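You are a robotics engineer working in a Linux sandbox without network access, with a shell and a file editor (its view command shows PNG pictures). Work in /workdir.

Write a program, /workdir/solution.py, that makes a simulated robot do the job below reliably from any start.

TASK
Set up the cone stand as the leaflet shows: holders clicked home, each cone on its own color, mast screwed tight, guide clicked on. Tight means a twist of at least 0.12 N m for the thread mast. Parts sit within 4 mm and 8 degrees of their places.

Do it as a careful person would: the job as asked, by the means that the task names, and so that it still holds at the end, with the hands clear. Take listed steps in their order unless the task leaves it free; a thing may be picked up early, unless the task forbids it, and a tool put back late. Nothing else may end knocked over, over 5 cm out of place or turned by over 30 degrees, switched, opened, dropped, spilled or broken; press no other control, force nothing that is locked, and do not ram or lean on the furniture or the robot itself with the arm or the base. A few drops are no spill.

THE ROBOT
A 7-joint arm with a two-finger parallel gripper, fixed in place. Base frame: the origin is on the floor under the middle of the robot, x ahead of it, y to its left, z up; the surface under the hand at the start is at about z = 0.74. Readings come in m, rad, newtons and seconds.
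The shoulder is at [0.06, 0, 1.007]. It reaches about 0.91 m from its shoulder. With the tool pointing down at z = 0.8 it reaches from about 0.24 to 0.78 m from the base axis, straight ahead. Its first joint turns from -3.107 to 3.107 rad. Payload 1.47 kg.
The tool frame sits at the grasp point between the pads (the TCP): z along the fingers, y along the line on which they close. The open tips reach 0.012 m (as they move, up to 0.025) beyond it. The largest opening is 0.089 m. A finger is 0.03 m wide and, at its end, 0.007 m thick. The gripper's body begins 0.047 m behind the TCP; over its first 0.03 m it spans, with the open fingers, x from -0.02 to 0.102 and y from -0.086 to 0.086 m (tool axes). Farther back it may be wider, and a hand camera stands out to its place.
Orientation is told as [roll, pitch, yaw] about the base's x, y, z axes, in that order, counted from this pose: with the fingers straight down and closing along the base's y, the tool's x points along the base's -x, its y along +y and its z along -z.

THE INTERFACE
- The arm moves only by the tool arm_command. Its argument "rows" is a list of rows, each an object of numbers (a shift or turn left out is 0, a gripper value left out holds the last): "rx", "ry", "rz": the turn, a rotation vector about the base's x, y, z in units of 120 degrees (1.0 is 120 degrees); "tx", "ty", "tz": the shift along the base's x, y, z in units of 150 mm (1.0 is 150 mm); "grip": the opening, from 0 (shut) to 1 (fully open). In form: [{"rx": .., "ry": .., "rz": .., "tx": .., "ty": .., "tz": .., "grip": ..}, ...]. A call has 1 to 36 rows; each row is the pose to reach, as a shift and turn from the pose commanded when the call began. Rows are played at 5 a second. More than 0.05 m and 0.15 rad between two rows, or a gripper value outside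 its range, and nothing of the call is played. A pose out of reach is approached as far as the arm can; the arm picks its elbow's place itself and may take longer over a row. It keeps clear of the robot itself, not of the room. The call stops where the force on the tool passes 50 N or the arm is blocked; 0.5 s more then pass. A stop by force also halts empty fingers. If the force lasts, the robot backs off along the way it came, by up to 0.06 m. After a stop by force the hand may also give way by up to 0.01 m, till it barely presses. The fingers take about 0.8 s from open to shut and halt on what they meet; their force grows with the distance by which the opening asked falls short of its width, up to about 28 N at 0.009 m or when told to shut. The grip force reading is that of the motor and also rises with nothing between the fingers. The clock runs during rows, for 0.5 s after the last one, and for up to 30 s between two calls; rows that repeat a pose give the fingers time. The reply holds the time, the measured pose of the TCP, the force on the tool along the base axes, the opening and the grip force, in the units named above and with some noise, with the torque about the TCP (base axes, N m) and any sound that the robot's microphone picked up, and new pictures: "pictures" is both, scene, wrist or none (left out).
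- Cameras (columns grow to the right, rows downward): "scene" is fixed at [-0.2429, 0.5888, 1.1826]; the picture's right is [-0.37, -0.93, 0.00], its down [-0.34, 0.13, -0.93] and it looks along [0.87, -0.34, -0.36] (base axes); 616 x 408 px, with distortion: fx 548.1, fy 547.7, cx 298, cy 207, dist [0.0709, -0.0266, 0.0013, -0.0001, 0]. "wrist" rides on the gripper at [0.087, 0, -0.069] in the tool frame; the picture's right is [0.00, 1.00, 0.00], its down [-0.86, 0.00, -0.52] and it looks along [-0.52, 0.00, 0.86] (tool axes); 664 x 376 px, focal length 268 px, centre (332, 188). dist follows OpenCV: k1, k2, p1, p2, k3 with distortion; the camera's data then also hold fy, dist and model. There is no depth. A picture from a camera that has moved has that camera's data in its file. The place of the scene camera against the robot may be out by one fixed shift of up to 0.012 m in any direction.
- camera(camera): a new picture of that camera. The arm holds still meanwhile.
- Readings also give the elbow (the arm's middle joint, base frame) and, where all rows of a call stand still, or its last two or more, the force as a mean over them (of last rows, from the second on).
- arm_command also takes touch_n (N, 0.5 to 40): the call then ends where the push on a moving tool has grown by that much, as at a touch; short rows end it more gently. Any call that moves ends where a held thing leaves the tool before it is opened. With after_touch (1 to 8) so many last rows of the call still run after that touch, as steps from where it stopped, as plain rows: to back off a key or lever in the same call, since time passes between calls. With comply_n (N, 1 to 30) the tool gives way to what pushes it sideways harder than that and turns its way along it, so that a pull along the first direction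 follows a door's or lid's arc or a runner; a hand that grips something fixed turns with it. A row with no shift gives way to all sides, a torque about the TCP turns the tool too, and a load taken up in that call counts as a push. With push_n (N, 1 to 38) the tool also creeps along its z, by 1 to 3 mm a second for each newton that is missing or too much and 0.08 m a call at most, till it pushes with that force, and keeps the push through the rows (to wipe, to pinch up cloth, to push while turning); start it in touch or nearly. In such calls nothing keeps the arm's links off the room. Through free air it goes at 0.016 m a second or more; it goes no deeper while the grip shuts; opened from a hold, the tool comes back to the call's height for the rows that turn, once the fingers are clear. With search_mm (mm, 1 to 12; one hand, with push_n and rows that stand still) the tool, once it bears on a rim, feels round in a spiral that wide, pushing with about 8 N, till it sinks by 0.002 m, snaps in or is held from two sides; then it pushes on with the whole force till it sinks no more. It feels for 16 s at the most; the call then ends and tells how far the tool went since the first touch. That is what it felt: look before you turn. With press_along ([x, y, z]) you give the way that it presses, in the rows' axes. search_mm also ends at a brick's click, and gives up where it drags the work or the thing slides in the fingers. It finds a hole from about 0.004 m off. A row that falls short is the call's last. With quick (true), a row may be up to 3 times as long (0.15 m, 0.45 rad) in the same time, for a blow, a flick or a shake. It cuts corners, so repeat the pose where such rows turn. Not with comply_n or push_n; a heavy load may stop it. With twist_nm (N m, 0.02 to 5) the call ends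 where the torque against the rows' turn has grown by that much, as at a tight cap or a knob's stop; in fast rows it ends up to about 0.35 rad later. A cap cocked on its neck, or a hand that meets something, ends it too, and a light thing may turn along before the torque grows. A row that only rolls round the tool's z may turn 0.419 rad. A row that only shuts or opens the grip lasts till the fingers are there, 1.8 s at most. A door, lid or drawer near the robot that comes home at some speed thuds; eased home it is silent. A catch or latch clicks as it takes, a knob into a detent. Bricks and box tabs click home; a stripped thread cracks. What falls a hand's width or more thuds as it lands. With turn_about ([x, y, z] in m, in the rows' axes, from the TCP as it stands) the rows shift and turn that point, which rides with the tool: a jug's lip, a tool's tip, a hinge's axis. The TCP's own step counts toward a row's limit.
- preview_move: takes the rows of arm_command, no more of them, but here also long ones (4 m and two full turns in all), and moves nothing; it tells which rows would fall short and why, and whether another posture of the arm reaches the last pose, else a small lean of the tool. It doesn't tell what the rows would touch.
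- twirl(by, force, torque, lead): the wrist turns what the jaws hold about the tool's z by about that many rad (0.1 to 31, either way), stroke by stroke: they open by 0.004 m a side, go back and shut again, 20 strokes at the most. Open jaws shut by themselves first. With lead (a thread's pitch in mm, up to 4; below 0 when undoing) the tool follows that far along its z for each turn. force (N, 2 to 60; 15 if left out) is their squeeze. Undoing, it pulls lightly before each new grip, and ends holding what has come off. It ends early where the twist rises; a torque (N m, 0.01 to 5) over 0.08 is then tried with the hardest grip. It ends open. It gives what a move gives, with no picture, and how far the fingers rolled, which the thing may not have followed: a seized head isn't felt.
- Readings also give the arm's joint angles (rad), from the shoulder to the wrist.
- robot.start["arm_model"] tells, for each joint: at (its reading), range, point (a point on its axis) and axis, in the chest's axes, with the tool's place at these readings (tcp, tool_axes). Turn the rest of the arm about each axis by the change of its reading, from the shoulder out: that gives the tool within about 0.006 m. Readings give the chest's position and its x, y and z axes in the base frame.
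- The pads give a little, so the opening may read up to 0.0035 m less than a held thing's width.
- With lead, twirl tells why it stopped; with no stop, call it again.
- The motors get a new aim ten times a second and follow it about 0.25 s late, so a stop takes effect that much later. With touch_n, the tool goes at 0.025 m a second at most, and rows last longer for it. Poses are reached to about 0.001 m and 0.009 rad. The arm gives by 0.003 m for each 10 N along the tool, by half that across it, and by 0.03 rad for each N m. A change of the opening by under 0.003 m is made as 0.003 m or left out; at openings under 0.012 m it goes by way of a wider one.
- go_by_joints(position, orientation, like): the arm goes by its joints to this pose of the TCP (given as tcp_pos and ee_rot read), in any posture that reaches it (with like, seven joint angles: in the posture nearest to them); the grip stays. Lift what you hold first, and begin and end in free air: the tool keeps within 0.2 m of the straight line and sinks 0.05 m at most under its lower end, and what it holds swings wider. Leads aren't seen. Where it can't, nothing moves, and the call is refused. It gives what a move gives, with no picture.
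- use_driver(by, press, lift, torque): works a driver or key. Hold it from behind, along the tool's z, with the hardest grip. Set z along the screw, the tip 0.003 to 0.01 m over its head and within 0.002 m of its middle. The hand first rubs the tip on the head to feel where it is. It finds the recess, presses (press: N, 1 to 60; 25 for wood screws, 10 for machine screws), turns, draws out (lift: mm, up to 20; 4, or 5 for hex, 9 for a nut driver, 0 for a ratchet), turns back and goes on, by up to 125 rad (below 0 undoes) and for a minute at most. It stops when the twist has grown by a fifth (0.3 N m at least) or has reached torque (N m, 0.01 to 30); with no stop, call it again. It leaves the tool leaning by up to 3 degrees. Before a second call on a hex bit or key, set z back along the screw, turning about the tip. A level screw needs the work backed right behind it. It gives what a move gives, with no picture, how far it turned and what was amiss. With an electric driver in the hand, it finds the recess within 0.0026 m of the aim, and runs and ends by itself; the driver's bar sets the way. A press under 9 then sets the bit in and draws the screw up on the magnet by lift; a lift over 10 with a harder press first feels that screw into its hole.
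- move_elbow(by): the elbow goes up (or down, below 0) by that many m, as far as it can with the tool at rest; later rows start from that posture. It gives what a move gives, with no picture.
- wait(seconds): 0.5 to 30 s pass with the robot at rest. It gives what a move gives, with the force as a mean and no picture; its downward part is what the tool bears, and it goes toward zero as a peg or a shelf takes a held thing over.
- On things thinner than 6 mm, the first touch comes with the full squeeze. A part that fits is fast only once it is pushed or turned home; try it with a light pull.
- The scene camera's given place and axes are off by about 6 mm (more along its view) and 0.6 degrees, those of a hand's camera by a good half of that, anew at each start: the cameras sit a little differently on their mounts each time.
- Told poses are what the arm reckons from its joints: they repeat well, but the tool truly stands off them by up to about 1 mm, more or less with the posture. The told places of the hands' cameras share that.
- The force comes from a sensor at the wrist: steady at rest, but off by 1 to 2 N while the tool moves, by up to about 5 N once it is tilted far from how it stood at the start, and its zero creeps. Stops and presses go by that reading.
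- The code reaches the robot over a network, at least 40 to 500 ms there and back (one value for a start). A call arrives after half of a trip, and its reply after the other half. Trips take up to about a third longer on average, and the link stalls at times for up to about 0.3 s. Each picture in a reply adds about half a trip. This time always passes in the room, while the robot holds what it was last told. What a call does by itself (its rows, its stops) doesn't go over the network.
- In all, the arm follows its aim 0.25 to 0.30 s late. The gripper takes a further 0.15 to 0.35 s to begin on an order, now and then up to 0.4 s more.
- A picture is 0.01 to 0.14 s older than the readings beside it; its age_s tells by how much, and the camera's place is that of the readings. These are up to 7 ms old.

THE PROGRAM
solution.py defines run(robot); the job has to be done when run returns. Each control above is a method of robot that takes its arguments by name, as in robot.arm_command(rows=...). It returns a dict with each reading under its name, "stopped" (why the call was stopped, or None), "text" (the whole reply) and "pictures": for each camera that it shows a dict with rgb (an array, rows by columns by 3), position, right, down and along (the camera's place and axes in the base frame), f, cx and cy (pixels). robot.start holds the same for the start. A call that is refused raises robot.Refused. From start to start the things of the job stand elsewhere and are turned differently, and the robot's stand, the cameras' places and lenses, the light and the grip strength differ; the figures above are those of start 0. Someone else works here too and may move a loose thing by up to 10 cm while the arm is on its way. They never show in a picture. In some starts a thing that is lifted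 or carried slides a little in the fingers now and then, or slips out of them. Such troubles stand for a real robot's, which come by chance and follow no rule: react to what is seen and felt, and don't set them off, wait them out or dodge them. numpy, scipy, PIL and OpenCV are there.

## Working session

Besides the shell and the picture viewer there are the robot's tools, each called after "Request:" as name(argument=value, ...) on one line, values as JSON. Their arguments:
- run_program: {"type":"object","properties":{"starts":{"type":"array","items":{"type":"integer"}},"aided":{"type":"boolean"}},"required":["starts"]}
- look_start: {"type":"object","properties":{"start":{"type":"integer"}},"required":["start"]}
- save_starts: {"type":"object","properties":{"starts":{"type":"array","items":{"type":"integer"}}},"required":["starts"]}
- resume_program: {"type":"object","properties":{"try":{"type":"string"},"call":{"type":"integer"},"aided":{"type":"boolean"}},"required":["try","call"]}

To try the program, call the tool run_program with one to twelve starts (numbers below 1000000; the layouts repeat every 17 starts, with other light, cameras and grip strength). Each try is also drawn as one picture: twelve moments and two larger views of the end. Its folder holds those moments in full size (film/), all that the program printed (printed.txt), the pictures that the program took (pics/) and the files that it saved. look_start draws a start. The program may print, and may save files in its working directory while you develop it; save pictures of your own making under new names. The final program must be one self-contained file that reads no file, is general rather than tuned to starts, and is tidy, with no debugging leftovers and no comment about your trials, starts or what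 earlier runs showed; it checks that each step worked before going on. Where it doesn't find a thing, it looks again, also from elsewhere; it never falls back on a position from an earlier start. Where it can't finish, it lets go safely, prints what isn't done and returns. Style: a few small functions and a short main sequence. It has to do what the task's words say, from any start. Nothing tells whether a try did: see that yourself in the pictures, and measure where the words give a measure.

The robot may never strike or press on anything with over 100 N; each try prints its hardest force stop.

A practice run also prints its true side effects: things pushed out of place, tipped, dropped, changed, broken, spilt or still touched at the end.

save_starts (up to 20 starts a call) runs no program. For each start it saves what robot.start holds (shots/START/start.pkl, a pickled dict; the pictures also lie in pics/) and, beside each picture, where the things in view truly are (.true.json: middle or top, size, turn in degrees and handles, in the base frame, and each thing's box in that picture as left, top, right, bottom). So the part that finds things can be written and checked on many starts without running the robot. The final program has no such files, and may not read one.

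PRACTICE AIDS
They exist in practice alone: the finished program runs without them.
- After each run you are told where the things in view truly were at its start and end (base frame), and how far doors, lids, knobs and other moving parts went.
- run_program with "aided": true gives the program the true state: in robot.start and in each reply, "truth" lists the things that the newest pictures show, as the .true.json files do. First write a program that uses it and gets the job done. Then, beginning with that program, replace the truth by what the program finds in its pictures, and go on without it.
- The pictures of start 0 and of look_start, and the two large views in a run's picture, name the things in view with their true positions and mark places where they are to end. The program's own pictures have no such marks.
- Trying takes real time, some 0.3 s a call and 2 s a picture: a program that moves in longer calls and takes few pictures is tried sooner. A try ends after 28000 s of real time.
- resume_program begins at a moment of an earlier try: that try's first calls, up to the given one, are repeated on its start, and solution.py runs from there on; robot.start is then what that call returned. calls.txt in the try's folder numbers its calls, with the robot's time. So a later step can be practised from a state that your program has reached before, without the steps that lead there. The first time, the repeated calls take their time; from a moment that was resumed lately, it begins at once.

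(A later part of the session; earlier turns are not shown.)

```bash
cd /workdir/dev; wc -l p1.py consts.txt p2.py p3.py sol.py; cat p1.py
```

```text
   460 p1.py
    33 consts.txt
   394 p2.py
   315 p3.py
  1202 sol.py
  2404 total
"""Sets up the cone stand: holders clicked home, cones on their colours, mast tight, guide on."""
import collections
import itertools

import cv2
import numpy as np
from scipy.spatial import Delaunay
from scipy.spatial.transform import Rotation

UP = np.array([0., 0., 1.])
SHOULDER = np.array([.06, 0., 1.007])
TOOL_DOWN = np.diag([-1., 1., -1.])
TABLE_GUESS = .74
PLATE, PLATE_HALF, BOSS, PIN = .017, .095, .0131, .034
PINS = .052 * np.array([[1, 1, 0], [-1, 1, 0], [-1, -1, 0], [1, -1, 0]])
LEAFLET = .42, .27, .577
COLOURS = ("blue", "red", "green", "yellow")
# Lowest and highest hue, saturation and value of each tint.
TINTS = {"red": ((-14, .5, .1), (14, 1, 1)), "yellow": ((35, .6, .15), (68, 1, 1)),
         "green": ((80, .33, .08), (155, 1, 1)), "blue": ((200, .3, .08), (245, 1, 1)),
         "pale": ((-60, 0, .3), (300, .45, 1)), "dark": ((-60, 0, 0), (300, .5, .33))}


class Trouble(Exception):
    """A step did not work out, so the table has to be looked over again."""


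# ---------------------------------------------------------------- geometry

def turn(vector):
    return Rotation.from_rotvec(vector).as_matrix()


def unit(v):
    return v / (np.linalg.norm(v, axis=-1, keepdims=True) + 1e-12)


def wrap(angle):
    return (angle + np.pi) % (2 * np.pi) - np.pi


def heading(angle):
    return np.stack([np.cos(angle), np.sin(angle), 0 * angle], -1)


def bearing(v):
    return np.arctan2(v[..., 1], v[..., 0])


def tipped(yaw, tilt):
    """Axes whose z is tipped from the vertical by `tilt` towards `yaw`."""
    return turn(yaw * UP) @ turn([0, tilt, 0])


def righting(axis):
    """The shortest turn that brings `axis` upright."""
    about = np.cross(axis, UP)
    return turn(unit(about) * np.arctan2(np.linalg.norm(about), axis[2]))


def hand(yaw, lean=0.):
    """Tool axes with the camera on the side `yaw` and the fingers leaning towards that side."""
    return tipped(yaw + np.pi, lean) @ TOOL_DOWN


def circle(radius, height, gap=.004):
    """Points on a level circle, and the circle's direction at each."""
    count = max(10, int(2 * np.pi * radius / gap))
    out = heading(np.arange(count) * 2 * np.pi / count)
    return radius * out + height * UP, np.cross(UP, out)


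class Shape:
    """A turned part: profile and visible rims as (radius, height) in mm, and how it can rest.

    A rest is a tilt in degrees and the foot's height over the ground; `key` is the height of
    the point on the axis that shows the part's tint; with `wire`, the last two rims are the two
    sides of a wire of that radius."""

    def __init__(self, profile, rims, key=0., rests=(), discs=(), wire=0.):
        self.radii, self.heights = np.array(profile, float).T / 1000
        self.heights += 1e-7 * np.arange(len(profile))
        self.key, self.rests = key, rests
        circles = [circle(r / 1000, h / 1000) for r, h in rims]
        circles += [(circle(r / 1000, 0)[0] + pin, circle(r / 1000, 0)[1]) for r in discs for pin in PINS]
        self.rim_points, self.rim_ways = (np.concatenate(part) for part in zip(*circles))
        sides = [0] * (len(circles) - 2) + [-wire / 1000, wire / 1000]
        self.rim_bulges = np.repeat(sides, [len(points) for points, _ in circles])[:, None]
        levels = np.arange(.002, self.heights[-1] - .001, .003)
        self.sides = self.radius(levels), levels, (self.radius(levels + 1e-5) - self.radius(levels)) / 1e-5
        skin = [circle(r, h, .008)[0] for r, h in zip(self.radius(levels[::3]), levels[::3])]
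        self.skin = np.concatenate(skin + [self.rim_points[::2]])

    def radius(self, height):
        return np.interp(height, self.heights, self.radii, 0, 0)

    def outline(self, eyes):
        """Edge points, their directions and whether they show, from each eye in the part's frame."""
        radius, level, slope = (np.tile(v, 2) for v in self.sides)
        cosine = (radius + slope * (eyes[:, 2:] - level)) / (np.hypot(eyes[:, :1], eyes[:, 1:2]) + 1e-9)
        side = np.repeat([1, -1], len(level) // 2)
        out = heading(bearing(eyes)[:, None] + side * np.arccos(np.clip(cosine, -1, 1)))
        rims = self.rim_points + self.rim_bulges * unit(np.cross(self.rim_ways, eyes[:, None] - self.rim_points))
        points = np.hstack([radius[:, None] * out + level[:, None] * UP, rims])
        ways = np.hstack([slope[:, None] * out + UP, np.broadcast_to(self.rim_ways, rims.shape)])
        steps = np.array([.002, .005, .01, .02, .04, .07])[:, None, None, None]
        rays = points + steps * unit(eyes[:, None] - points)
        shows = (np.hypot(rays[..., 0], rays[..., 1]) > self.radius(rays[..., 2]) - 3e-4).all(0)
        shows[:, :len(level)] &= np.abs(cosine) < 1
        return points, ways, shows


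SHAPES = {
    "base": Shape([(11.6, 0), (11.6, 13.1)], [(11.6, 13.1), (4.4, 13.1)], discs=(38, 11.7)),
    "holder": Shape([(16.6, 0), (16.6, 12), (11.9, 38), (10, 40)], [(3.5, 0), (16.6, 0), (10, 40), (3, 40)],
                    .017, [(0, 0), (100, .0185), (180, .04)]),
    "cone": Shape([(26, 0), (25, 2), (27.2, 9.5), (21, 75.7), (12.3, 84), (12.1, 93.8)],
                  [(26, 0), (27.2, 9.5), (21, 75.7), (12.3, 84), (12.1, 93.8), (6.6, 93.8)],
                  .035, [(0, 0), (95, .0278)]),
    "mast": Shape([(2.5, 0), (3, 1), (3, 7), (3.8, 8), (3.8, 12.6), (4.6, 12.6), (4.8, 121.8), (10.8, 121.8),
                   (10.8, 150), (5, 150.6), (5, 165.2), (2.8, 165.2), (2.8, 178.6)],
                  [(2.5, 0), (10.8, 121.8), (10.3, 150.6), (5.1, 165.2), (2.8, 177.8)], .135, [(0, .0055), (87, .0045)]),
    "guide": Shape([(8.4, 0), (8.4, 26.7)], [(8.4, 0), (8.4, 26.7), (46, 1.5), (46, 1.5)], .02, [(0, 0)], wire=1.9),
    "block": Shape([(42, 0), (42, 40)], [(42, 40), (28, 40), (14, 40)]),
}


class Thing:
    """Something on the table: the middle of its foot, and its axes with z along it."""

    def __init__(self, kind, foot, axes=np.eye(3), tint=None):
        self.kind, self.shape, self.foot, self.axes, self.tint = kind, SHAPES[kind], foot, axes, tint

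    def __str__(self):
        return f"{self.tint} cone" if self.kind == "cone" else self.kind

    @property
    def axis(self):
        return self.axes[:, 2]

    @property
    def key(self):
        return self.foot + self.shape.key * self.axis

    @property
    def upright(self):
        return self.axis[2] > .9

    @property
    def lying(self):
        return abs(self.axis[2]) < .5

    def at(self, points):
        return self.foot + points @ self.axes.T

    def moved(self, shift, twist=np.eye(3), pivot=0.):
        return Thing(self.kind, twist @ (self.foot - pivot) + pivot + shift, twist @ self.axes, self.tint)

    def outline(self, eye):
        points, ways, shows = self.shape.outline(((eye - self.foot) @ self.axes)[None])
        return self.at(points[shows]), ways[shows] @ self.axes.T


def hand_boxes(opening):
    """Low and high corners of boxes round the hand in tool axes; the first five show in pictures."""
    half, tip = opening / 2, .025 - .013 * (opening / .089) ** 2
    links = .053 + .4 * opening
    return np.array([
        [(-.015, half, tip - .022), (.015, half + .0075, tip)],
        [(-.015, -half - .0075, tip - .022), (.015, -half, tip)],
        [(-.016, half, tip - .06), (.016, half + .014, tip - .02)],
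        [(-.016, -half - .014, tip - .06), (.016, -half, tip - .02)],
        [(-.02, -links, -.065), (.02, links, tip - .06)],
        [(-.03, -max(links, .055), -.13), (.03, max(links, .055), -.047)],
        [(-.045, -.048, -.3), (.045, .048, -.13)],
        [(-.06, -.03, -.13), (-.03, .03, -.085)],
        [(.03, -.015, -.135), (.09, .015, -.09)],
        [(.07, -.022, -.105), (.112, .022, -.066)]])


# ---------------------------------------------------------------- vision

def sample(image, pixels):
    """The image's values at fractional pixels; zero outside it."""
    flat = pixels.reshape(-1, 2).astype("f4")
    padded = np.concatenate([flat, np.zeros((256 - len(flat) % 256, 2), "f4")]).reshape(-1, 256, 2)
    values = cv2.remap(image, padded, None, cv2.INTER_LINEAR).reshape((-1,) + image.shape[2:])
    return values[:len(flat)].reshape(pixels.shape[:-1] + image.shape[2:])


def edge_tensor(rgb):
    """Products of the gradients of brightness and colour, relative to the local light."""
    red, green, blue = np.moveaxis(rgb, 2, 0)
    layers = np.dstack([rgb.mean(2), 1.5 * (red - blue), .7 * (red + blue - 2 * green)])
    light = 32 * (cv2.GaussianBlur(rgb.mean(2), (0, 0), 5)[..., None] + 20)
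    gx, gy = cv2.Scharr(layers, -1, 1, 0) / light, cv2.Scharr(layers, -1, 0, 1) / light
    return np.dstack([(gx * gx).sum(2), (gx * gy).sum(2), (gy * gy).sum(2)])


def edge_strength(tensor, across):
    """Strength of the edges that run at right angles to the direction `across`."""
    x, y = across[..., 0], across[..., 1]
    wanted = tensor[..., 0] * x * x + 2 * tensor[..., 1] * x * y + tensor[..., 2] * y * y
    return np.sqrt(np.maximum(3 * wanted - 2 * (tensor[..., 0] + tensor[..., 2]), 0))


def sureness(strength):
    return strength ** 2 / (strength ** 2 + .01 ** 2)


class View:
    """A wrist picture. `mount` is the shared correction of the camera's told place and axes."""

    def __init__(self, picture, mount, hand_corners):
        self.mount, self.hand_corners, self.raw = mount, hand_corners, picture["rgb"]
        self.told_eye = np.array(picture["position"], float)
        self.told_axes = np.array([picture["right"], picture["down"], picture["along"]], float).T
        self.f, self.centre = picture["f"], np.array([picture["cx"], picture["cy"]]) - .5
        rgb = cv2.GaussianBlur(self.raw.astype("f4"), (0, 0), .7)
        self.hsv = cv2.cvtColor(rgb / 255, cv2.COLOR_RGB2HSV)
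        self.hsv[..., 0] = (self.hsv[..., 0] + 60) % 360 - 60
        self.tensor = edge_tensor(rgb)
        self.edge_maps = None

    @property
    def eye(self):
        return self.told_eye + self.told_axes @ self.mount[:3]

    @property
    def axes(self):
        return self.told_axes @ turn(self.mount[3:])

    def project(self, points):
        seen = (points - self.eye) @ self.axes
        return np.clip(self.centre + self.f * seen[..., :2] / np.maximum(seen[..., 2:], 1e-3), -3e4, 3e4)

    def across(self, points, ways):
        """Pixels of outline points, and the directions across the outline there."""
        pixels = self.project(points)
        along = unit(self.project(points + 1e-4 * ways) - pixels)
        return pixels, np.stack([-along[..., 1], along[..., 0]], -1)

    def tint(self, name):
        low, high = np.array(TINTS[name], float)
        return cv2.inRange(self.hsv, low, high + 1e-3).astype("f4") / 255

    def clear(self, things=()):
        """Mask of the pixels that neither the hand nor these things cover."""
        mask = np.pad(np.ones(np.array(self.raw.shape[:2]) - 6, "f4"), 3)
        solids = list(self.hand_corners)
        for thing in things:
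            rims = [thing.at(circle(r, h)[0]) for r, h in zip(thing.shape.radii, thing.shape.heights)]
            solids += [np.concatenate(pair) for pair in zip(rims, rims[1:])]
        for solid in solids:
            cv2.fillConvexPoly(mask, cv2.convexHull(np.round(self.project(solid)).astype("i4")), 0)
        return cv2.erode(mask, np.ones((5, 5)))

    def nearest_edges(self, pixels, across, reach):
        """How far across the outline the best edge within reach lies, and how sure it is."""
        steps = np.arange(-np.ceil(reach) - 1, np.ceil(reach) + 1.1, .5)
        line = edge_strength(sample(self.tensor, pixels[:, None] + steps[:, None] * across[:, None]), across[:, None])
        inner = line[:, 2:-2]
        merit = (inner >= line[:, 1:-3]) * (inner >= line[:, 3:-1]) * inner / (inner + .03)
        merit *= np.exp(-.5 * (1.5 * steps[2:-2] / reach) ** 2)
        best = merit.argmax(1) + 2
        before, peak, after = (line[np.arange(len(best)), best + k] for k in (-2, 0, 2))
        shift = np.clip(.5 * (before - after) / np.minimum(before - 2 * peak + after, -1e-6), -.6, .6)
        return steps[best] + shift, (merit.max(1) > 0) * sureness(peak)

    def rough_edges(self, pixels, across):
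        """Whether an edge of about the right direction lies near each pixel."""
        if self.edge_maps is None:
            maps = np.array([sureness(edge_strength(self.tensor, way)) for way in heading(np.arange(8) * np.pi / 8)], "f4")
            maps = np.array([cv2.dilate(layer, np.ones((3, 3))) for layer in maps])
            self.edge_maps = maps - .6 * np.roll(maps, 4, 0)
        rows, columns = self.raw.shape[:2]
        x, y = np.moveaxis(np.round(pixels).astype(int), -1, 0)
        layer = np.round(bearing(across) * 8 / np.pi).astype(int) % 8
        return self.edge_maps[layer, y.clip(0, rows - 1), x.clip(0, columns - 1)]


def fit(thing, views, spread, frame=np.eye(3), others=(), reaches=(5, 4, 3, 2, 1.5, 1.5), mount_spread=0.):
    """Moves a thing till its outline lies on the edges; returns the share that does in the best views.

    `spread` tells how far it may be off: three shifts and three turns, along the axes of `frame`."""
    spread = np.r_[spread, mount_spread * np.repeat([1, 2], 3)]
    foot, axes, pivot, mount = thing.foot, thing.axes, thing.key, views[0].mount.copy()
    masks = [view.clear([other for other in others if other is not thing and (
        thing.kind == "base" or np.linalg.norm(other.key - view.eye) < np.linalg.norm(pivot - view.eye))])
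        for view in views]
    change = np.zeros(12)
    for reach in reaches:
        normal, pull, shares = np.eye(12), -change, []
        for view, mask in zip(views, masks):
            points, ways = thing.outline(view.eye)
            pixels, across = view.across(points, ways)
            shown = sample(mask, pixels) > .99
            if shown.sum() < max(12, .2 * len(shown)):
                continue
            points, across = points[shown], across[shown]
            offset, sure = view.nearest_edges(pixels[shown], across, reach)
            seen = (points - view.eye) @ view.axes
            slope = np.c_[across, -(across * seen[:, :2]).sum(1) / seen[:, 2]] * view.f / seen[:, 2:]
            way = slope @ view.axes.T
            rates = np.hstack([way @ frame, np.cross(points - thing.key, way) @ frame, -slope, np.cross(slope, seen)]) * spread
            weight = sure / (1 + (offset / (.4 * reach)) ** 2)
            normal += rates.T @ (rates * weight[:, None])
            pull += rates.T @ (weight * offset)
            shares.append(np.mean(sure * (np.abs(offset) < 1.2)))
        change = change + np.linalg.solve(normal, pull)
        shift, twist, remount = np.split(change * spread, [3, 6])
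        twist = turn(frame @ twist)
        thing.foot, thing.axes = pivot + frame @ shift + twist @ (foot - pivot), twist @ axes
        views[0].mount[:] = mount + remount
    best = sorted(shares)[-3:]
    return sum(best) / max(len(best) + .3 * (len(views) > 1), 1)


def refit(thing, views, trials, spread, **options):
    """Fits a thing from one first guess after another, till one fits well, and keeps the best fit."""
    best = 0.
    for trial in trials:
        score = fit(trial, views, spread, **options)
        if score > best + .01:
            best, thing.foot, thing.axes = score, trial.foot, trial.axes
        if best > .82:
            break
    return best


def table_grid(step):
    """Cells of a level grid over all that the arm can reach."""
    x, y = np.meshgrid(np.arange(-.4, .92, step), np.arange(-.92, .92, step), indexing="ij")
    return np.stack([x + SHOULDER[0], y, 0 * x], -1)


def tint_share(views, points, name):
    """The share of the views of each point in which it has that tint."""
    hits = count = 0
    for view in views:
        pixels, mask = view.project(points), view.clear()
        hits, count = hits + sample(view.tint(name) * mask, pixels), count + sample(mask, pixels)
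    return hits / np.maximum(count, 1)


def bare_radius(views, points):
    """How far the table is seen to be bare round each point."""
    radius = np.zeros(points.shape[:-1])
    for view in views:
        tensor = edge_tensor(cv2.GaussianBlur(view.raw.astype("f4"), (0, 0), 1.6))
        slope = np.sqrt(tensor[..., 0] + tensor[..., 2])
        plain = (slope < max(.009, 5 * np.percentile(slope, 25))) * view.clear() * view.tint("pale")
        room = cv2.distanceTransform(plain.astype("u1"), cv2.DIST_L2, 3)
        depth = (points - view.eye) @ view.axes[:, 2]
        radius = np.maximum(radius, sample(room, view.project(points)) * depth / view.f)
    return radius


def find_base(views, height):
    """The base and the colour at each of its pins, from four discs of different colour; or None."""
    step = .005
    cells = table_grid(step) + height * UP
    band = np.abs(np.hypot(*np.mgrid[-7:8, -7:8]) * step - .029) < .006
    maps = np.array([cv2.filter2D(tint_share(views, cells, name), -1, band / band.sum()) for name in COLOURS])
    best = (.3, None, None)
    for yaw in np.radians(np.arange(0, 90, 4)):
        shifts = np.round(PINS @ turn(yaw * UP).T / step).astype(int)
        at_pins = np.array([np.roll(maps, -shift[:2], (1, 2)) for shift in shifts])
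        score = at_pins.max(0).min(0) * at_pins.max(1).min(0)
        x, y = np.unravel_index(score.argmax(), score.shape)
        if score[x, y] > best[0]:
            best = (score[x, y], Thing("base", cells[x, y], turn(yaw * UP)),
                    [COLOURS[k] for k in at_pins[:, :, x, y].argmax(1)])
    return best[1:]


def matched_points(views):
    """Points in space at which features of two views meet."""
    sift, features, points = cv2.SIFT_create(contrastThreshold=.02), [], [np.zeros((0, 3))]
    for view in views:
        marks, looks = sift.detectAndCompute(cv2.cvtColor(view.raw, cv2.COLOR_RGB2GRAY), view.clear().astype("u1"))
        if len(marks) > 1:
            rays = np.c_[(cv2.KeyPoint_convert(marks) - view.centre) / view.f, np.ones(len(marks))]
            features.append((view.eye, unit(rays @ view.axes.T), looks))
    for (eye, rays, looks), (eye2, rays2, looks2) in itertools.combinations(features, 2):
        pairs = np.array([(best.queryIdx, best.trainIdx) for best, second in cv2.BFMatcher().knnMatch(looks, looks2, k=2)
                          if best.distance < .8 * second.distance], int).reshape(-1, 2)
        first, second = rays[pairs[:, 0]], rays2[pairs[:, 1]]
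        normal = np.cross(first, second)
        spread = (normal * normal).sum(1)
        depth = (np.cross(eye2 - eye, second) * normal).sum(1) / (spread + 1e-9)
        meet = (np.abs(unit(normal) @ (eye2 - eye)) < .002) & (depth > .05) & (spread > .02)
        points.append((eye + depth[:, None] * first)[meet])
    return np.concatenate(points)


def find_leaflet(views, height):
    """Points all over the leaflet, which is the printed plane that leans back; or None."""
    width, tall, slant = LEAFLET
    points = matched_points(views)
    points = points[np.abs(points[:, 2] - height - tall / 2) < tall / 2 - .012]
    points = points[np.unique(np.round(points / .008), axis=0, return_index=True)[1]]
    if len(points) < 12:
        return None
    backs = heading(np.radians(np.arange(360)))
    depths = backs @ points.T - slant * (points[:, 2] - height)
    votes = np.array([np.exp(-((row[:, None] - row) / .004) ** 2).sum(1) for row in depths])
    way, best = np.unravel_index(votes.argmax(), votes.shape)
    if votes.max() < 10:
        return None
    along, rising = np.cross(UP, backs[way]), UP + slant * backs[way]
    foot = depths[way, best] * backs[way] + height * UP
    printed = np.percentile(points[np.abs(depths[way] - depths[way, best]) < .004] @ along, [8, 92])
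    slack = max(width - np.ptp(printed), .01) / 2
    middles = foot + (printed.mean() + np.arange(-slack, slack, .002))[:, None] * along
    sides = np.concatenate([end * along + np.arange(.01, .2, .005)[:, None] * rising for end in (-width / 2, width / 2)])
    evidence = 0
    for view in views:
        pixels, across = view.across(middles[:, None] + sides, rising)
        evidence += (view.rough_edges(pixels, across) * sample(view.clear(), pixels)).sum(1)
    face = np.linspace(-.52, .52, 25)[:, None, None] * width * along + np.linspace(0, tall, 19)[:, None] * rising
    return middles[evidence.argmax()] + face


def match_outline(shape, cells, poses, views):
    """How well the outline meets the edges, for each pose (rows) with its key point at each cell."""
    middle = cells.mean(0)
    feet = middle - shape.key * poses[:, :, 2]
    total, count = np.zeros((2, len(poses), len(cells)))
    for view, mask in views:
        shifts = view.project(cells) - view.project(middle)
        if not sample(mask, view.project(cells)).any():
            continue
        points, ways, shows = shape.outline(np.einsum("nij,ni->nj", poses, view.eye - feet))
        back = poses.transpose(0, 2, 1)
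        pixels, across = view.across(feet[:, None] + points @ back, ways @ back)
        pixels = pixels[:, None] + shifts[:, None]
        weight = sample(mask, pixels) * (shows / shows.sum(1, keepdims=True))[:, None]
        total += (view.rough_edges(pixels, across[:, None]) * weight).sum(2)
        count += weight.sum(2)
    return total / (count + .3)


def guesses(kind, tint, views, cells, most):
    """The likeliest poses of a thing that rests at one of the ground's cells."""
    shape, found = SHAPES[kind], []
    masked = [(view, view.clear()) for view in views]
    for tilt, height in shape.rests:
        yaws = np.arange(18 if tilt % 180 else 1) * np.pi / 9
        poses = np.array([tipped(yaw, np.radians(tilt)) for yaw in yaws])
        keys = cells + (height + shape.key * poses[0, 2, 2]) * UP
        keys = keys[tint_share(views, keys, tint) > .45]
        tiles = np.floor(keys[:, 0] / .04) * 1000 + np.floor(keys[:, 1] / .04)
        for tile in np.unique(tiles):
            near = keys[tiles == tile]
            score = match_outline(shape, near, poses, masked)
            for pose in np.argsort(-score.max(1))[:2]:
                foot = near[score[pose].argmax()] - shape.key * poses[pose, :, 2]
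                found.append((score[pose].max(), Thing(kind, foot, poses[pose], tint)))
    return sorted(found, key=lambda pair: -pair[0])[:most]
```

```bash
cd /workdir/dev; cat consts.txt; cat p2.py
```

```text
SEATS = {"mast": .0005, "guide": .165}
SHAPE_TINTS = {"mast": "dark", "guide": "dark", "holder": "pale"}
LEAST_QUALITY = {"cone": .55, "mast": .45, "guide": .55, "holder": .55}
SAFE_HEIGHT = 1.08
# Distance from the shoulder, angle from the base's direction and lean of the hand for each view.
SURVEY = [(.42, 0, .3), (.36, -.5, .35), (.54, -.55, .4), (.7, -.35, .45), (.66, -.1, .95), (.68, 0, .45),
          (.66, .1, .95), (.7, .35, .45), (.54, .55, .4), (.36, .5, .35)]
ROUTES = sorted(itertools.product((0, .025, .05, .08, .11, .15, .2), (0, .06, -.05, .14)), key=lambda way: way[0] + abs(way[1]))
STEPS = [(kind, colour) for kind in ("holder", "cone") for colour in COLOURS] + [("mast", None), ("guide", None)]
ON_TABLE = .005, .005, .001, .01, .01, .3
IN_HAND = .004, .0007, .004, .015, .08, .015
PRESS_FORCES, ARM_GIVE, MAST_TORQUE = (28, 36, 40), .001, .2
# Height of the pads' middle on the part, its width there, the least height of the fingertips
# over the ground, and the hand's leans in degrees to choose from.
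Grip = collections.namedtuple("Grip", "height width floor leans")
GRIPS = {"holder": Grip(.016, .032, .003, (0, 12)), "cone": Grip(.058, .049, .003, (0, 12, 24)),
         "mast": Grip(.133, .0215, .003, (0, 12, 24, 32)), "guide": Grip(.021, .017, .007, (0, 10, 18))}
PLAY = .014
# Heights over its seat at which a part is lined up, meets what it goes onto and is surely on,
# and the force with which it is lowered.
Joint = collections.namedtuple("Joint", "hover entry caught lean force")
JOINTS = {"holder": Joint(.039, PIN, .029, .015, 10), "cone": Joint(.045, .04, .004, .035, 5),
          "mast": Joint(.031, .0126, .009, .035, 4), "guide": Joint(.02, .0136, .009, .03, 15)}
CLICKING = "holder", "guide"
COVERS = {"holder": "cone", "mast": "guide"}
HOME = {"holder": .0018, "cone": .006, "mast": .003, "guide": .003}
AROUND = np.radians(np.arange(0, 360, 15))
TIPPING_LEAN = np.radians(60)
NUDGES = [.0045 * ring * np.array([np.cos(way), np.sin(way), 0])
          for ring in range(4) for way in np.linspace(0, 2 * np.pi, max(6 * ring, 1), endpoint=False)]
SLIDES = sorted(itertools.product((0, .006, -.005, .012), (0, .15, -.15)), key=lambda way: abs(way[0]) + abs(way[1]) / 20)
PECKS = [(0, 0, 0), (0, 0, 0)] + [(radius * np.cos(way), radius * np.sin(way), 0)
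                                  for radius in (.0012, .0024) for way in np.arange(6) * np.pi / 3]


# ---------------------------------------------------------------- the arm

class Arm:
    """The arm, its hand and wrist camera, and the thing that the hand holds."""

    def __init__(self, robot):
        self.robot, self.mount = robot, np.zeros(6)
        self.held, self.taken_at, self.clicked = None, None, False
        self.read(robot.start)
        self.aim = self.pos

    @property
    def pos(self):
        return self.pose[0]

    @property
    def axes(self):
        return self.pose[1]

    def read(self, reply):
        pose = np.array(reply["tcp_pos"]), Rotation.from_euler("xyz", reply["ee_rot"]).as_matrix() @ TOOL_DOWN
        if self.held:
            moved = carried(self.held, self.pose, pose)
            self.held.foot, self.held.axes = moved.foot, moved.axes
        self.reply, self.pose, self.opening = reply, pose, reply["grip_width"]
        self.clicked |= any(word in str(reply.get("heard")) for word in ("snap", "click"))

    def call(self, control, **arguments):
        try:
            self.read(getattr(self.robot, control)(**arguments))
        except self.robot.Refused as refusal:
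            raise Trouble(f"a move was refused: {refusal}") from None
        if self.held and (self.opening < .004 or "left" in (self.reply["stopped"] or "")):
            lost, self.held = self.held, None
            raise Trouble(f"the {lost} is no longer in the hand")
        return self.reply

    def rows(self, poses):
        """Command rows for successive poses, with turns that may go on past half a circle."""
        rows, last = [], np.array([0, 0, 0, 1.])
        for pos, axes in poses:
            twist = Rotation.from_matrix(axes @ self.axes.T).as_quat()
            last = twist if twist @ last >= 0 else -twist
            angles = 2 * np.arccos(np.clip(last[3], -1, 1)) * unit(last[:3])
            values = np.r_[(pos - self.aim) / .15, angles / np.radians(120)]
            rows.append(dict(zip(("tx", "ty", "tz", "rx", "ry", "rz"), values.tolist())))
        return rows

    def can_follow(self, poses):
        picked = [poses[k] for k in np.unique(np.linspace(0, len(poses) - 1, 24).astype(int))]
        return "fall short" not in self.robot.preview_move(rows=self.rows(picked))["text"]

    def play(self, poses, **options):
        """Plays poses and keeps track of the commanded place, which each move misses a little."""
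        rows, self.aim = self.rows(poses), poses[-1][0]
        try:
            return self.call("arm_command", rows=rows, **options)["stopped"]
        finally:
            miss = self.pos - self.aim
            self.aim = self.aim + np.where(np.abs(miss) > .0015, 1, .2) * miss

    def follow(self, poses):
        """Goes through closely spaced poses in free air."""
        for first in range(0, len(poses), 25):
            part = poses[first:first + 25]
            if self.play(part + part[-1:] * 2) or np.linalg.norm(self.pos - part[-1][0]) > .02:
                raise Trouble(f"the arm did not arrive ({self.reply['stopped']})")

    def move(self, pos, axes=None):
        self.follow(line(self.pose, (pos, self.axes if axes is None else axes), .015))

    def lift(self, height):
        self.move(in_reach(self.pos + height * UP, self.axes))

    def feel(self, pos, force, stride=.004):
        """Goes straight down towards `pos`; tells whether it met something on the way."""
        above = np.r_[pos[:2], self.pos[2]], self.axes
        poses = line(above, (pos, self.axes), max(stride, abs(pos[2] - self.pos[2]) / 32))
        if self.play([above] + poses + poses[-1:], touch_n=force):
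            return True
        if self.pos[2] < pos[2] + .002:
            return False
        self.aim = pos
        self.play([self.pose] * 2)
        return True

    def press(self, depth):
        """Pushes something down by that depth, harder each time, until a click is heard."""
        home = self.aim - depth * UP
        for force in PRESS_FORCES:
            if not self.clicked:
                self.feel(home - force * ARM_GIVE * UP, force, .0012)

    def grip(self, opening):
        self.call("arm_command", rows=[{"grip": min(opening / .089, 1.)}] * 2)

    def jump(self, pos, axes):
        """Goes by the joints, high over the table, into the plain posture with the elbow up."""
        angles = Rotation.from_matrix(axes @ TOOL_DOWN.T).as_euler("xyz")
        self.call("go_by_joints", position=pos.tolist(), orientation=angles.tolist(),
                  like=[float(bearing(pos - SHOULDER)), .2, 0, 1.7, 0, 1., 0])
        self.aim = pos

    def look(self):
        picture = self.call("arm_command", rows=[{}], pictures="wrist")["pictures"]["wrist"]
        return View(picture, self.mount, self.pos + corners(hand_boxes(self.opening)[:5]) @ self.axes.T)


def carried(thing, start, end):
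    """Where a thing gets to that rides with the tool from one pose to another."""
    return thing.moved(end[0] - start[0], end[1] @ start[1].T, start[0])


def corners(boxes):
    return boxes[:, list(itertools.product((0, 1), repeat=3)), [0, 1, 2]]


def line(start, end, stride):
    """Evenly spaced poses after `start` and up to `end`."""
    shift, twist = end[0] - start[0], Rotation.from_matrix(end[1] @ start[1].T).as_rotvec()
    count = int(max(np.linalg.norm(shift) / stride, np.linalg.norm(twist) / .11)) + 1
    return [(start[0] + share * shift, turn(share * twist) @ start[1]) for share in np.arange(1, count + 1) / count]


def outward(pos):
    return heading(bearing(pos - SHOULDER))


def wrist_place(pos, axes):
    return pos - .247 * axes[:, 2] - .076 * unit(outward(pos) - (outward(pos) @ axes[:, 2]) * axes[:, 2])


def spare_reach(pos, axes):
    return .641 - np.linalg.norm(wrist_place(pos, axes) - SHOULDER)


def in_reach(pos, axes):
    """The place, drawn towards the robot as far as the arm needs."""
    for _ in range(3):
        pos = pos + min(spare_reach(pos, axes), 0) * outward(pos)
    return pos


def hand_yaw(pos, axes):
    """The camera's side, counted from straight out; the last joint cannot pass half a turn."""
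    return wrap(bearing(axes[:, 1]) + np.pi / 2 - bearing(pos - SHOULDER))


def route(start, end, rise, bend):
    """Poses that go up, round the robot (bent towards it by `bend`) and down.

    The hand turns about the vertical where it leans least, which keeps the wrist from winding up."""
    radii, sides, yaws, tilts = [], [], [], []
    for pos, axes in start, end:
        radii.append(np.linalg.norm((pos - SHOULDER)[:2]))
        sides.append(bearing(pos - SHOULDER))
        yaws.append(hand_yaw(pos, axes))
        tilts.append(turn(-(sides[-1] + yaws[-1]) * UP) @ axes)
    twist = Rotation.from_matrix(tilts[1] @ tilts[0].T).as_rotvec()
    spin, tilt = np.ptp(yaws) + 1e-3, np.linalg.norm(twist) + 1e-3
    height = max(start[0][2], end[0][2]) + rise
    count = int(max((np.linalg.norm((end[0] - start[0])[:2]) + 2 * abs(bend)) / .026, (spin + tilt + np.ptp(sides)) / .108)) + 1
    across = []
    for share in np.arange(count + 1) / count:
        done = share * (spin + tilt)
        spun, tilted = (done, done - spin) if tilts[0][2, 2] < tilts[1][2, 2] else (done - tilt, done)
        radius, side = np.interp(share, (0, 1), radii) - bend * np.sin(np.pi * share), np.interp(share, (0, 1), sides)
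        axes = turn((side + np.interp(spun, (0, spin), yaws)) * UP) @ turn(np.clip(tilted / tilt, 0, 1) * twist) @ tilts[0]
        across.append((in_reach(SHOULDER + radius * heading(side) + (height - SHOULDER[2]) * UP, axes), axes))
    up, down = line(start, across[0], .025), line(across[-1], end, .025)
    level = [pose for pair in zip(across, across[1:]) for pose in line(*pair, .035)]
    return up + up[-1:] + level + level[-1:] + down


def box_gap(points, boxes):
    outside = np.maximum(np.maximum(boxes[:, :1] - points, points - boxes[:, 1:]), 0)
    return np.sqrt((outside ** 2).sum(2).min(initial=1.))


def clearance(pose, opening, cloud, floor, held=None):
    """The least distance from the hand, the wrist and a held thing to the points and the table."""
    pos, axes = pose
    boxes, wrist = hand_boxes(opening), wrist_place(pos, axes)
    local = (cloud - pos) @ axes
    gaps = [box_gap(local[(local[:, 2] < .06) & (np.abs(local[:, :2]).max(1) < .15)], boxes),
            np.linalg.norm(cloud - wrist, axis=1).min() - .055, wrist[2] - .05 - floor,
            (corners(boxes[4:]) @ axes[2]).min() + pos[2] - floor]
    if held:
        skin = held.shape.skin
        gaps.append(box_gap((cloud - held.foot) @ held.axes, np.array([[skin.min(0), skin.max(0)]])))
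    return min(gaps)


def awkwardness(pose, opening, cloud, floor, held=None):
    """A cost for working in this pose; infinite where it cannot be done."""
    spare, yaw = spare_reach(*pose), abs(hand_yaw(*pose))
    if spare < 0 or yaw > 2.85 or np.linalg.norm((wrist_place(*pose) - SHOULDER)[:2]) < .165:
        return np.inf
    gap = clearance(pose, opening, cloud, floor, held)
    if gap < .003:
        return np.inf
    return (max(.018 - gap, 0) / .008) ** 2 + (max(.04 - spare, 0) / .03) ** 2 + .12 * yaw ** 2


def ways(arm, table, goal):
    """Ways to a pose that keep clear of everything known, the lowest and safest first."""
    cloud, narrow = table.cloud(arm.held), []
    for rise, bend in ROUTES:
        poses = route(arm.pose, goal, rise, bend)
        gaps = np.array([clearance(pose, arm.opening, cloud, table.height, arm.held and carried(arm.held, arm.pose, pose))
                         for pose in [arm.pose] + poses])
        risk = np.sum(np.maximum(min(.022, max(gaps[0], gaps[-1])) - gaps, 0) ** 2) * 1e4
        if gaps.min() > min(.003, gaps[0] - 1e-4):
            if risk < .2:
                yield poses
            else:
                narrow.append((risk + 4 * (rise + abs(bend)), poses))
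    yield from (poses for _, poses in sorted(narrow, key=lambda way: way[0]))


def travel(arm, table, goal):
    """Goes to a pose; where the joints allow no way, the arm first changes its posture high up."""
    for first in True, False:
        for poses in itertools.islice(ways(arm, table, goal), 4):
            if arm.can_follow(poses):
                return arm.follow(poses)
        if first:
            rise_clear(arm)
    raise Trouble("no clear way was found")


def survey_pose(radius, side, lean):
    return SHOULDER + radius * heading(np.float64(side)) + .053 * UP, hand(side, lean)


def rise_clear(arm):
    """Brings the hand up over everything and the arm into its plain posture."""
    top, side = np.r_[arm.pos[:2], max(arm.pos[2], SAFE_HEIGHT)], bearing(arm.pos - SHOULDER)
    for axes in arm.axes, hand(side + hand_yaw(*arm.pose)), hand(side):
        poses = route(arm.pose, (in_reach(top, axes), axes), 0, 0)
        if arm.can_follow(poses):
            arm.follow(poses)
            break
    arm.jump(*survey_pose(.48, side, .55))


# ---------------------------------------------------------------- the table

class Table:
    """What is known of the table: the base, the loose parts, the obstacles and the work done."""

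    def __init__(self):
        self.height, self.base, self.colours, self.leaflet, self.block = TABLE_GUESS, None, None, None, None
        self.loose, self.spots, self.doubtful, self.known_ground = [], [], [], np.zeros((0, 3))
        self.seated, self.fast = set(), set()

    def seat(self, kind, colour=None):
        """A part as it sits when it is in its place on the base."""
        place = PINS[self.colours.index(colour)] if colour else SEATS[kind] * UP
        return Thing(kind, self.base.at(place), self.base.axes, colour if kind == "cone" else SHAPE_TINTS[kind])

    def things(self, but=None):
        things = self.loose + [self.seat(*step) for step in STEPS if step in self.seated] + [self.block] * bool(self.block)
        return [thing for thing in things if not but or thing.kind != but.kind or np.linalg.norm(thing.key - but.key) > .015]

    def ground(self, points):
        on_base = np.abs((points - self.base.foot) @ self.base.axes)[..., :2].max(-1) < PLATE_HALF
        return self.height + PLATE * on_base

    def cloud(self, but=None):
        """Points on everything that the hand must not touch."""
        parts = [thing.at(thing.shape.skin) for thing in self.things(but)]
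        if self.base:
            ticks = np.linspace(-PLATE_HALF, PLATE_HALF, 20)
            parts.append(self.base.at(np.array(list(itertools.product(ticks, ticks, [0])))))
            parts += [self.base.at(circle(radius, height)[0] + middle) for middle, radius, height in
                      [(pin, .003, PIN) for pin in PINS] + [(pin, .003, PIN / 2) for pin in PINS] + [(0, .0116, BOSS)]]
        if self.leaflet is not None:
            parts.append(self.leaflet.reshape(-1, 3))
        return np.concatenate(parts + [SHOULDER[None]])


def within(points, others):
    """Which points lie inside the outline of the others, seen from above."""
    hull = cv2.convexHull(others[:, :2].astype("f4"))[:, 0]
    return Delaunay(hull).find_simplex(points[:, :2]) >= 0


def sight_base(arm, table):
    """Looks round until the base shows, and returns its direction."""
    ahead = bearing(arm.pos - SHOULDER)
    for swing in 0, .6, -.6, 1.2, -1.2, 1.8, -1.8:
        travel(arm, table, survey_pose(.48, np.clip(ahead + swing, -1.6, 1.6), .55))
        base, _ = find_base([arm.look()], table.height + PLATE)
        if base:
            return bearing(base.foot - SHOULDER)
    raise Trouble("the base was not found")


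def measure_base(table, views, tries):
    trials = [table.base.moved(nudge) for nudge in NUDGES[:tries]]
    return refit(table.base, views, trials, [.003, .003, 0, 0, 0, .05], others=table.things())


def calibrate(arm, table, views):
    """Corrects the camera's mount from views of the base with the hand turned four ways."""
    side = bearing(table.base.foot - SHOULDER)
    close = []
    for yaw in -2.3, -.77, .77, 2.3:
        axes = hand(side + yaw)
        travel(arm, table, (in_reach(table.base.foot + .225 * UP, axes), axes))
        close.append(arm.look())
    fit(table.base, views + close, [.01, .01, .005, 0, 0, .1], reaches=(10, 8, 6, 4, 3, 2, 2, 1.5), mount_spread=.004)
    if min(fit(table.base, [view], np.zeros(6), reaches=[2]) for view in close) < .5:
        arm.mount[:] = 0
        raise Trouble("the base could not be measured")
    table.height = table.base.foot[2] - PLATE
    return close


def find_loose(table, views, kind, tint, count, cells):
    """Adds up to `count` things of one kind to the table's loose ones."""
    known, found = table.things(), []
    for _, thing in guesses(kind, tint, views, cells, 4 + 4 * count):
        score = fit(thing, views, ON_TABLE, others=known, reaches=(3, 3, 2, 1.5, 1.5))
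        found.append((score - .15 * any(np.linalg.norm(thing.key - key) < .02 for key in table.doubtful), thing))
    for score, thing in sorted(found, key=lambda pair: -pair[0]):
        if count and score > LEAST_QUALITY[kind] and all(
                np.linalg.norm(thing.key - other.key) > .026 for other in table.things() if other.kind != "block"):
            table.loose.append(thing)
            count -= 1
            if kind == "mast" and thing.upright:
                table.block = Thing("block", np.r_[thing.foot[:2], table.height])


def sits(table, views, kind, colour=None):
    """How high over its seat the pictures show that part, or None if it is not on."""
    seat, others = table.seat(kind, colour), table.things(but=table.seat(kind, colour))
    part = seat.moved(0.)
    trials = [seat.moved(height * UP) for height in np.arange(0, JOINTS[kind].caught, .005)]
    score = refit(part, views, trials, [.001, .001, .003, .02, .02, 0], others=others)
    tint = max(COLOURS, key=lambda name: tint_share(views, part.at(part.shape.skin), name).mean())
    shift = part.foot - seat.foot
    on = score > LEAST_QUALITY[kind] and np.linalg.norm(shift[:2]) < .004 and -.004 < shift[2] < JOINTS[kind].caught + .002
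    return shift[2] if on and (kind != "cone" or tint == colour) else None


def review(table, views):
    """Brings the known parts up to date and drops those that are no longer there."""
    for kind, colour in reversed(STEPS):
        if (COVERS.get(kind), colour) in table.seated and (kind, colour) in table.fast:
            continue
        height = sits(table, views, kind, colour)
        (table.seated.discard if height is None else table.seated.add)((kind, colour))
        if height is None or height > HOME[kind]:
            table.fast.discard((kind, colour))
    table.loose = [thing for thing in table.loose
                   if fit(thing, views, ON_TABLE, others=table.things()) > LEAST_QUALITY[thing.kind] + .1]


def survey(arm, table, shift):
    """Looks the whole table over and finds the base, the parts, the leaflet and the bare spots."""
    rise_clear(arm)
    arm.grip(0)
    side, views = bearing(table.base.foot - SHOULDER) if table.base else sight_base(arm, table), []
    for radius, swing, lean in SURVEY:
        travel(arm, table, survey_pose(radius, side + shift + swing, lean))
        views.append(arm.look())
    if not arm.mount.any() or measure_base(table, views, 7) < .6:
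        base, colours = find_base(views, table.height + PLATE)
        if base is None:
            raise Trouble("the base was not found")
        table.base, table.colours = base, colours
        if not arm.mount.any():
            views += calibrate(arm, table, views)
        measure_base(table, views, 19)
    if table.leaflet is None:
        table.leaflet = find_leaflet(views, table.height)
    review(table, views)
    cells = table_grid(.004).reshape(-1, 3)
    cells = cells[np.abs(np.linalg.norm((cells - SHOULDER)[:, :2], axis=1) - .54) < .34]
    cells[:, 2] = table.ground(cells)
    if table.leaflet is not None:
        cells = cells[~within(cells, table.leaflet.reshape(-1, 3))]
    bare = bare_radius(views, cells)
    for kind, tint in [("cone", colour) for colour in COLOURS] + list(SHAPE_TINTS.items()):
        count = (4 if kind == "holder" else 1) - sum((thing.kind, thing.tint) == (kind, tint) for thing in table.things())
        if count > 0:
            find_loose(table, views, kind, tint, count, cells[bare < .025])
    table.known_ground = np.concatenate([table.known_ground, table.cloud()[table.cloud()[:, 2] < table.height + .02]])
    roomy = (bare > .028) & within(cells, table.known_ground) & (np.round(cells[:, :2] / .004) % 4 == 0).all(1)
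    table.spots = list(zip(cells[roomy], bare[roomy]))
```

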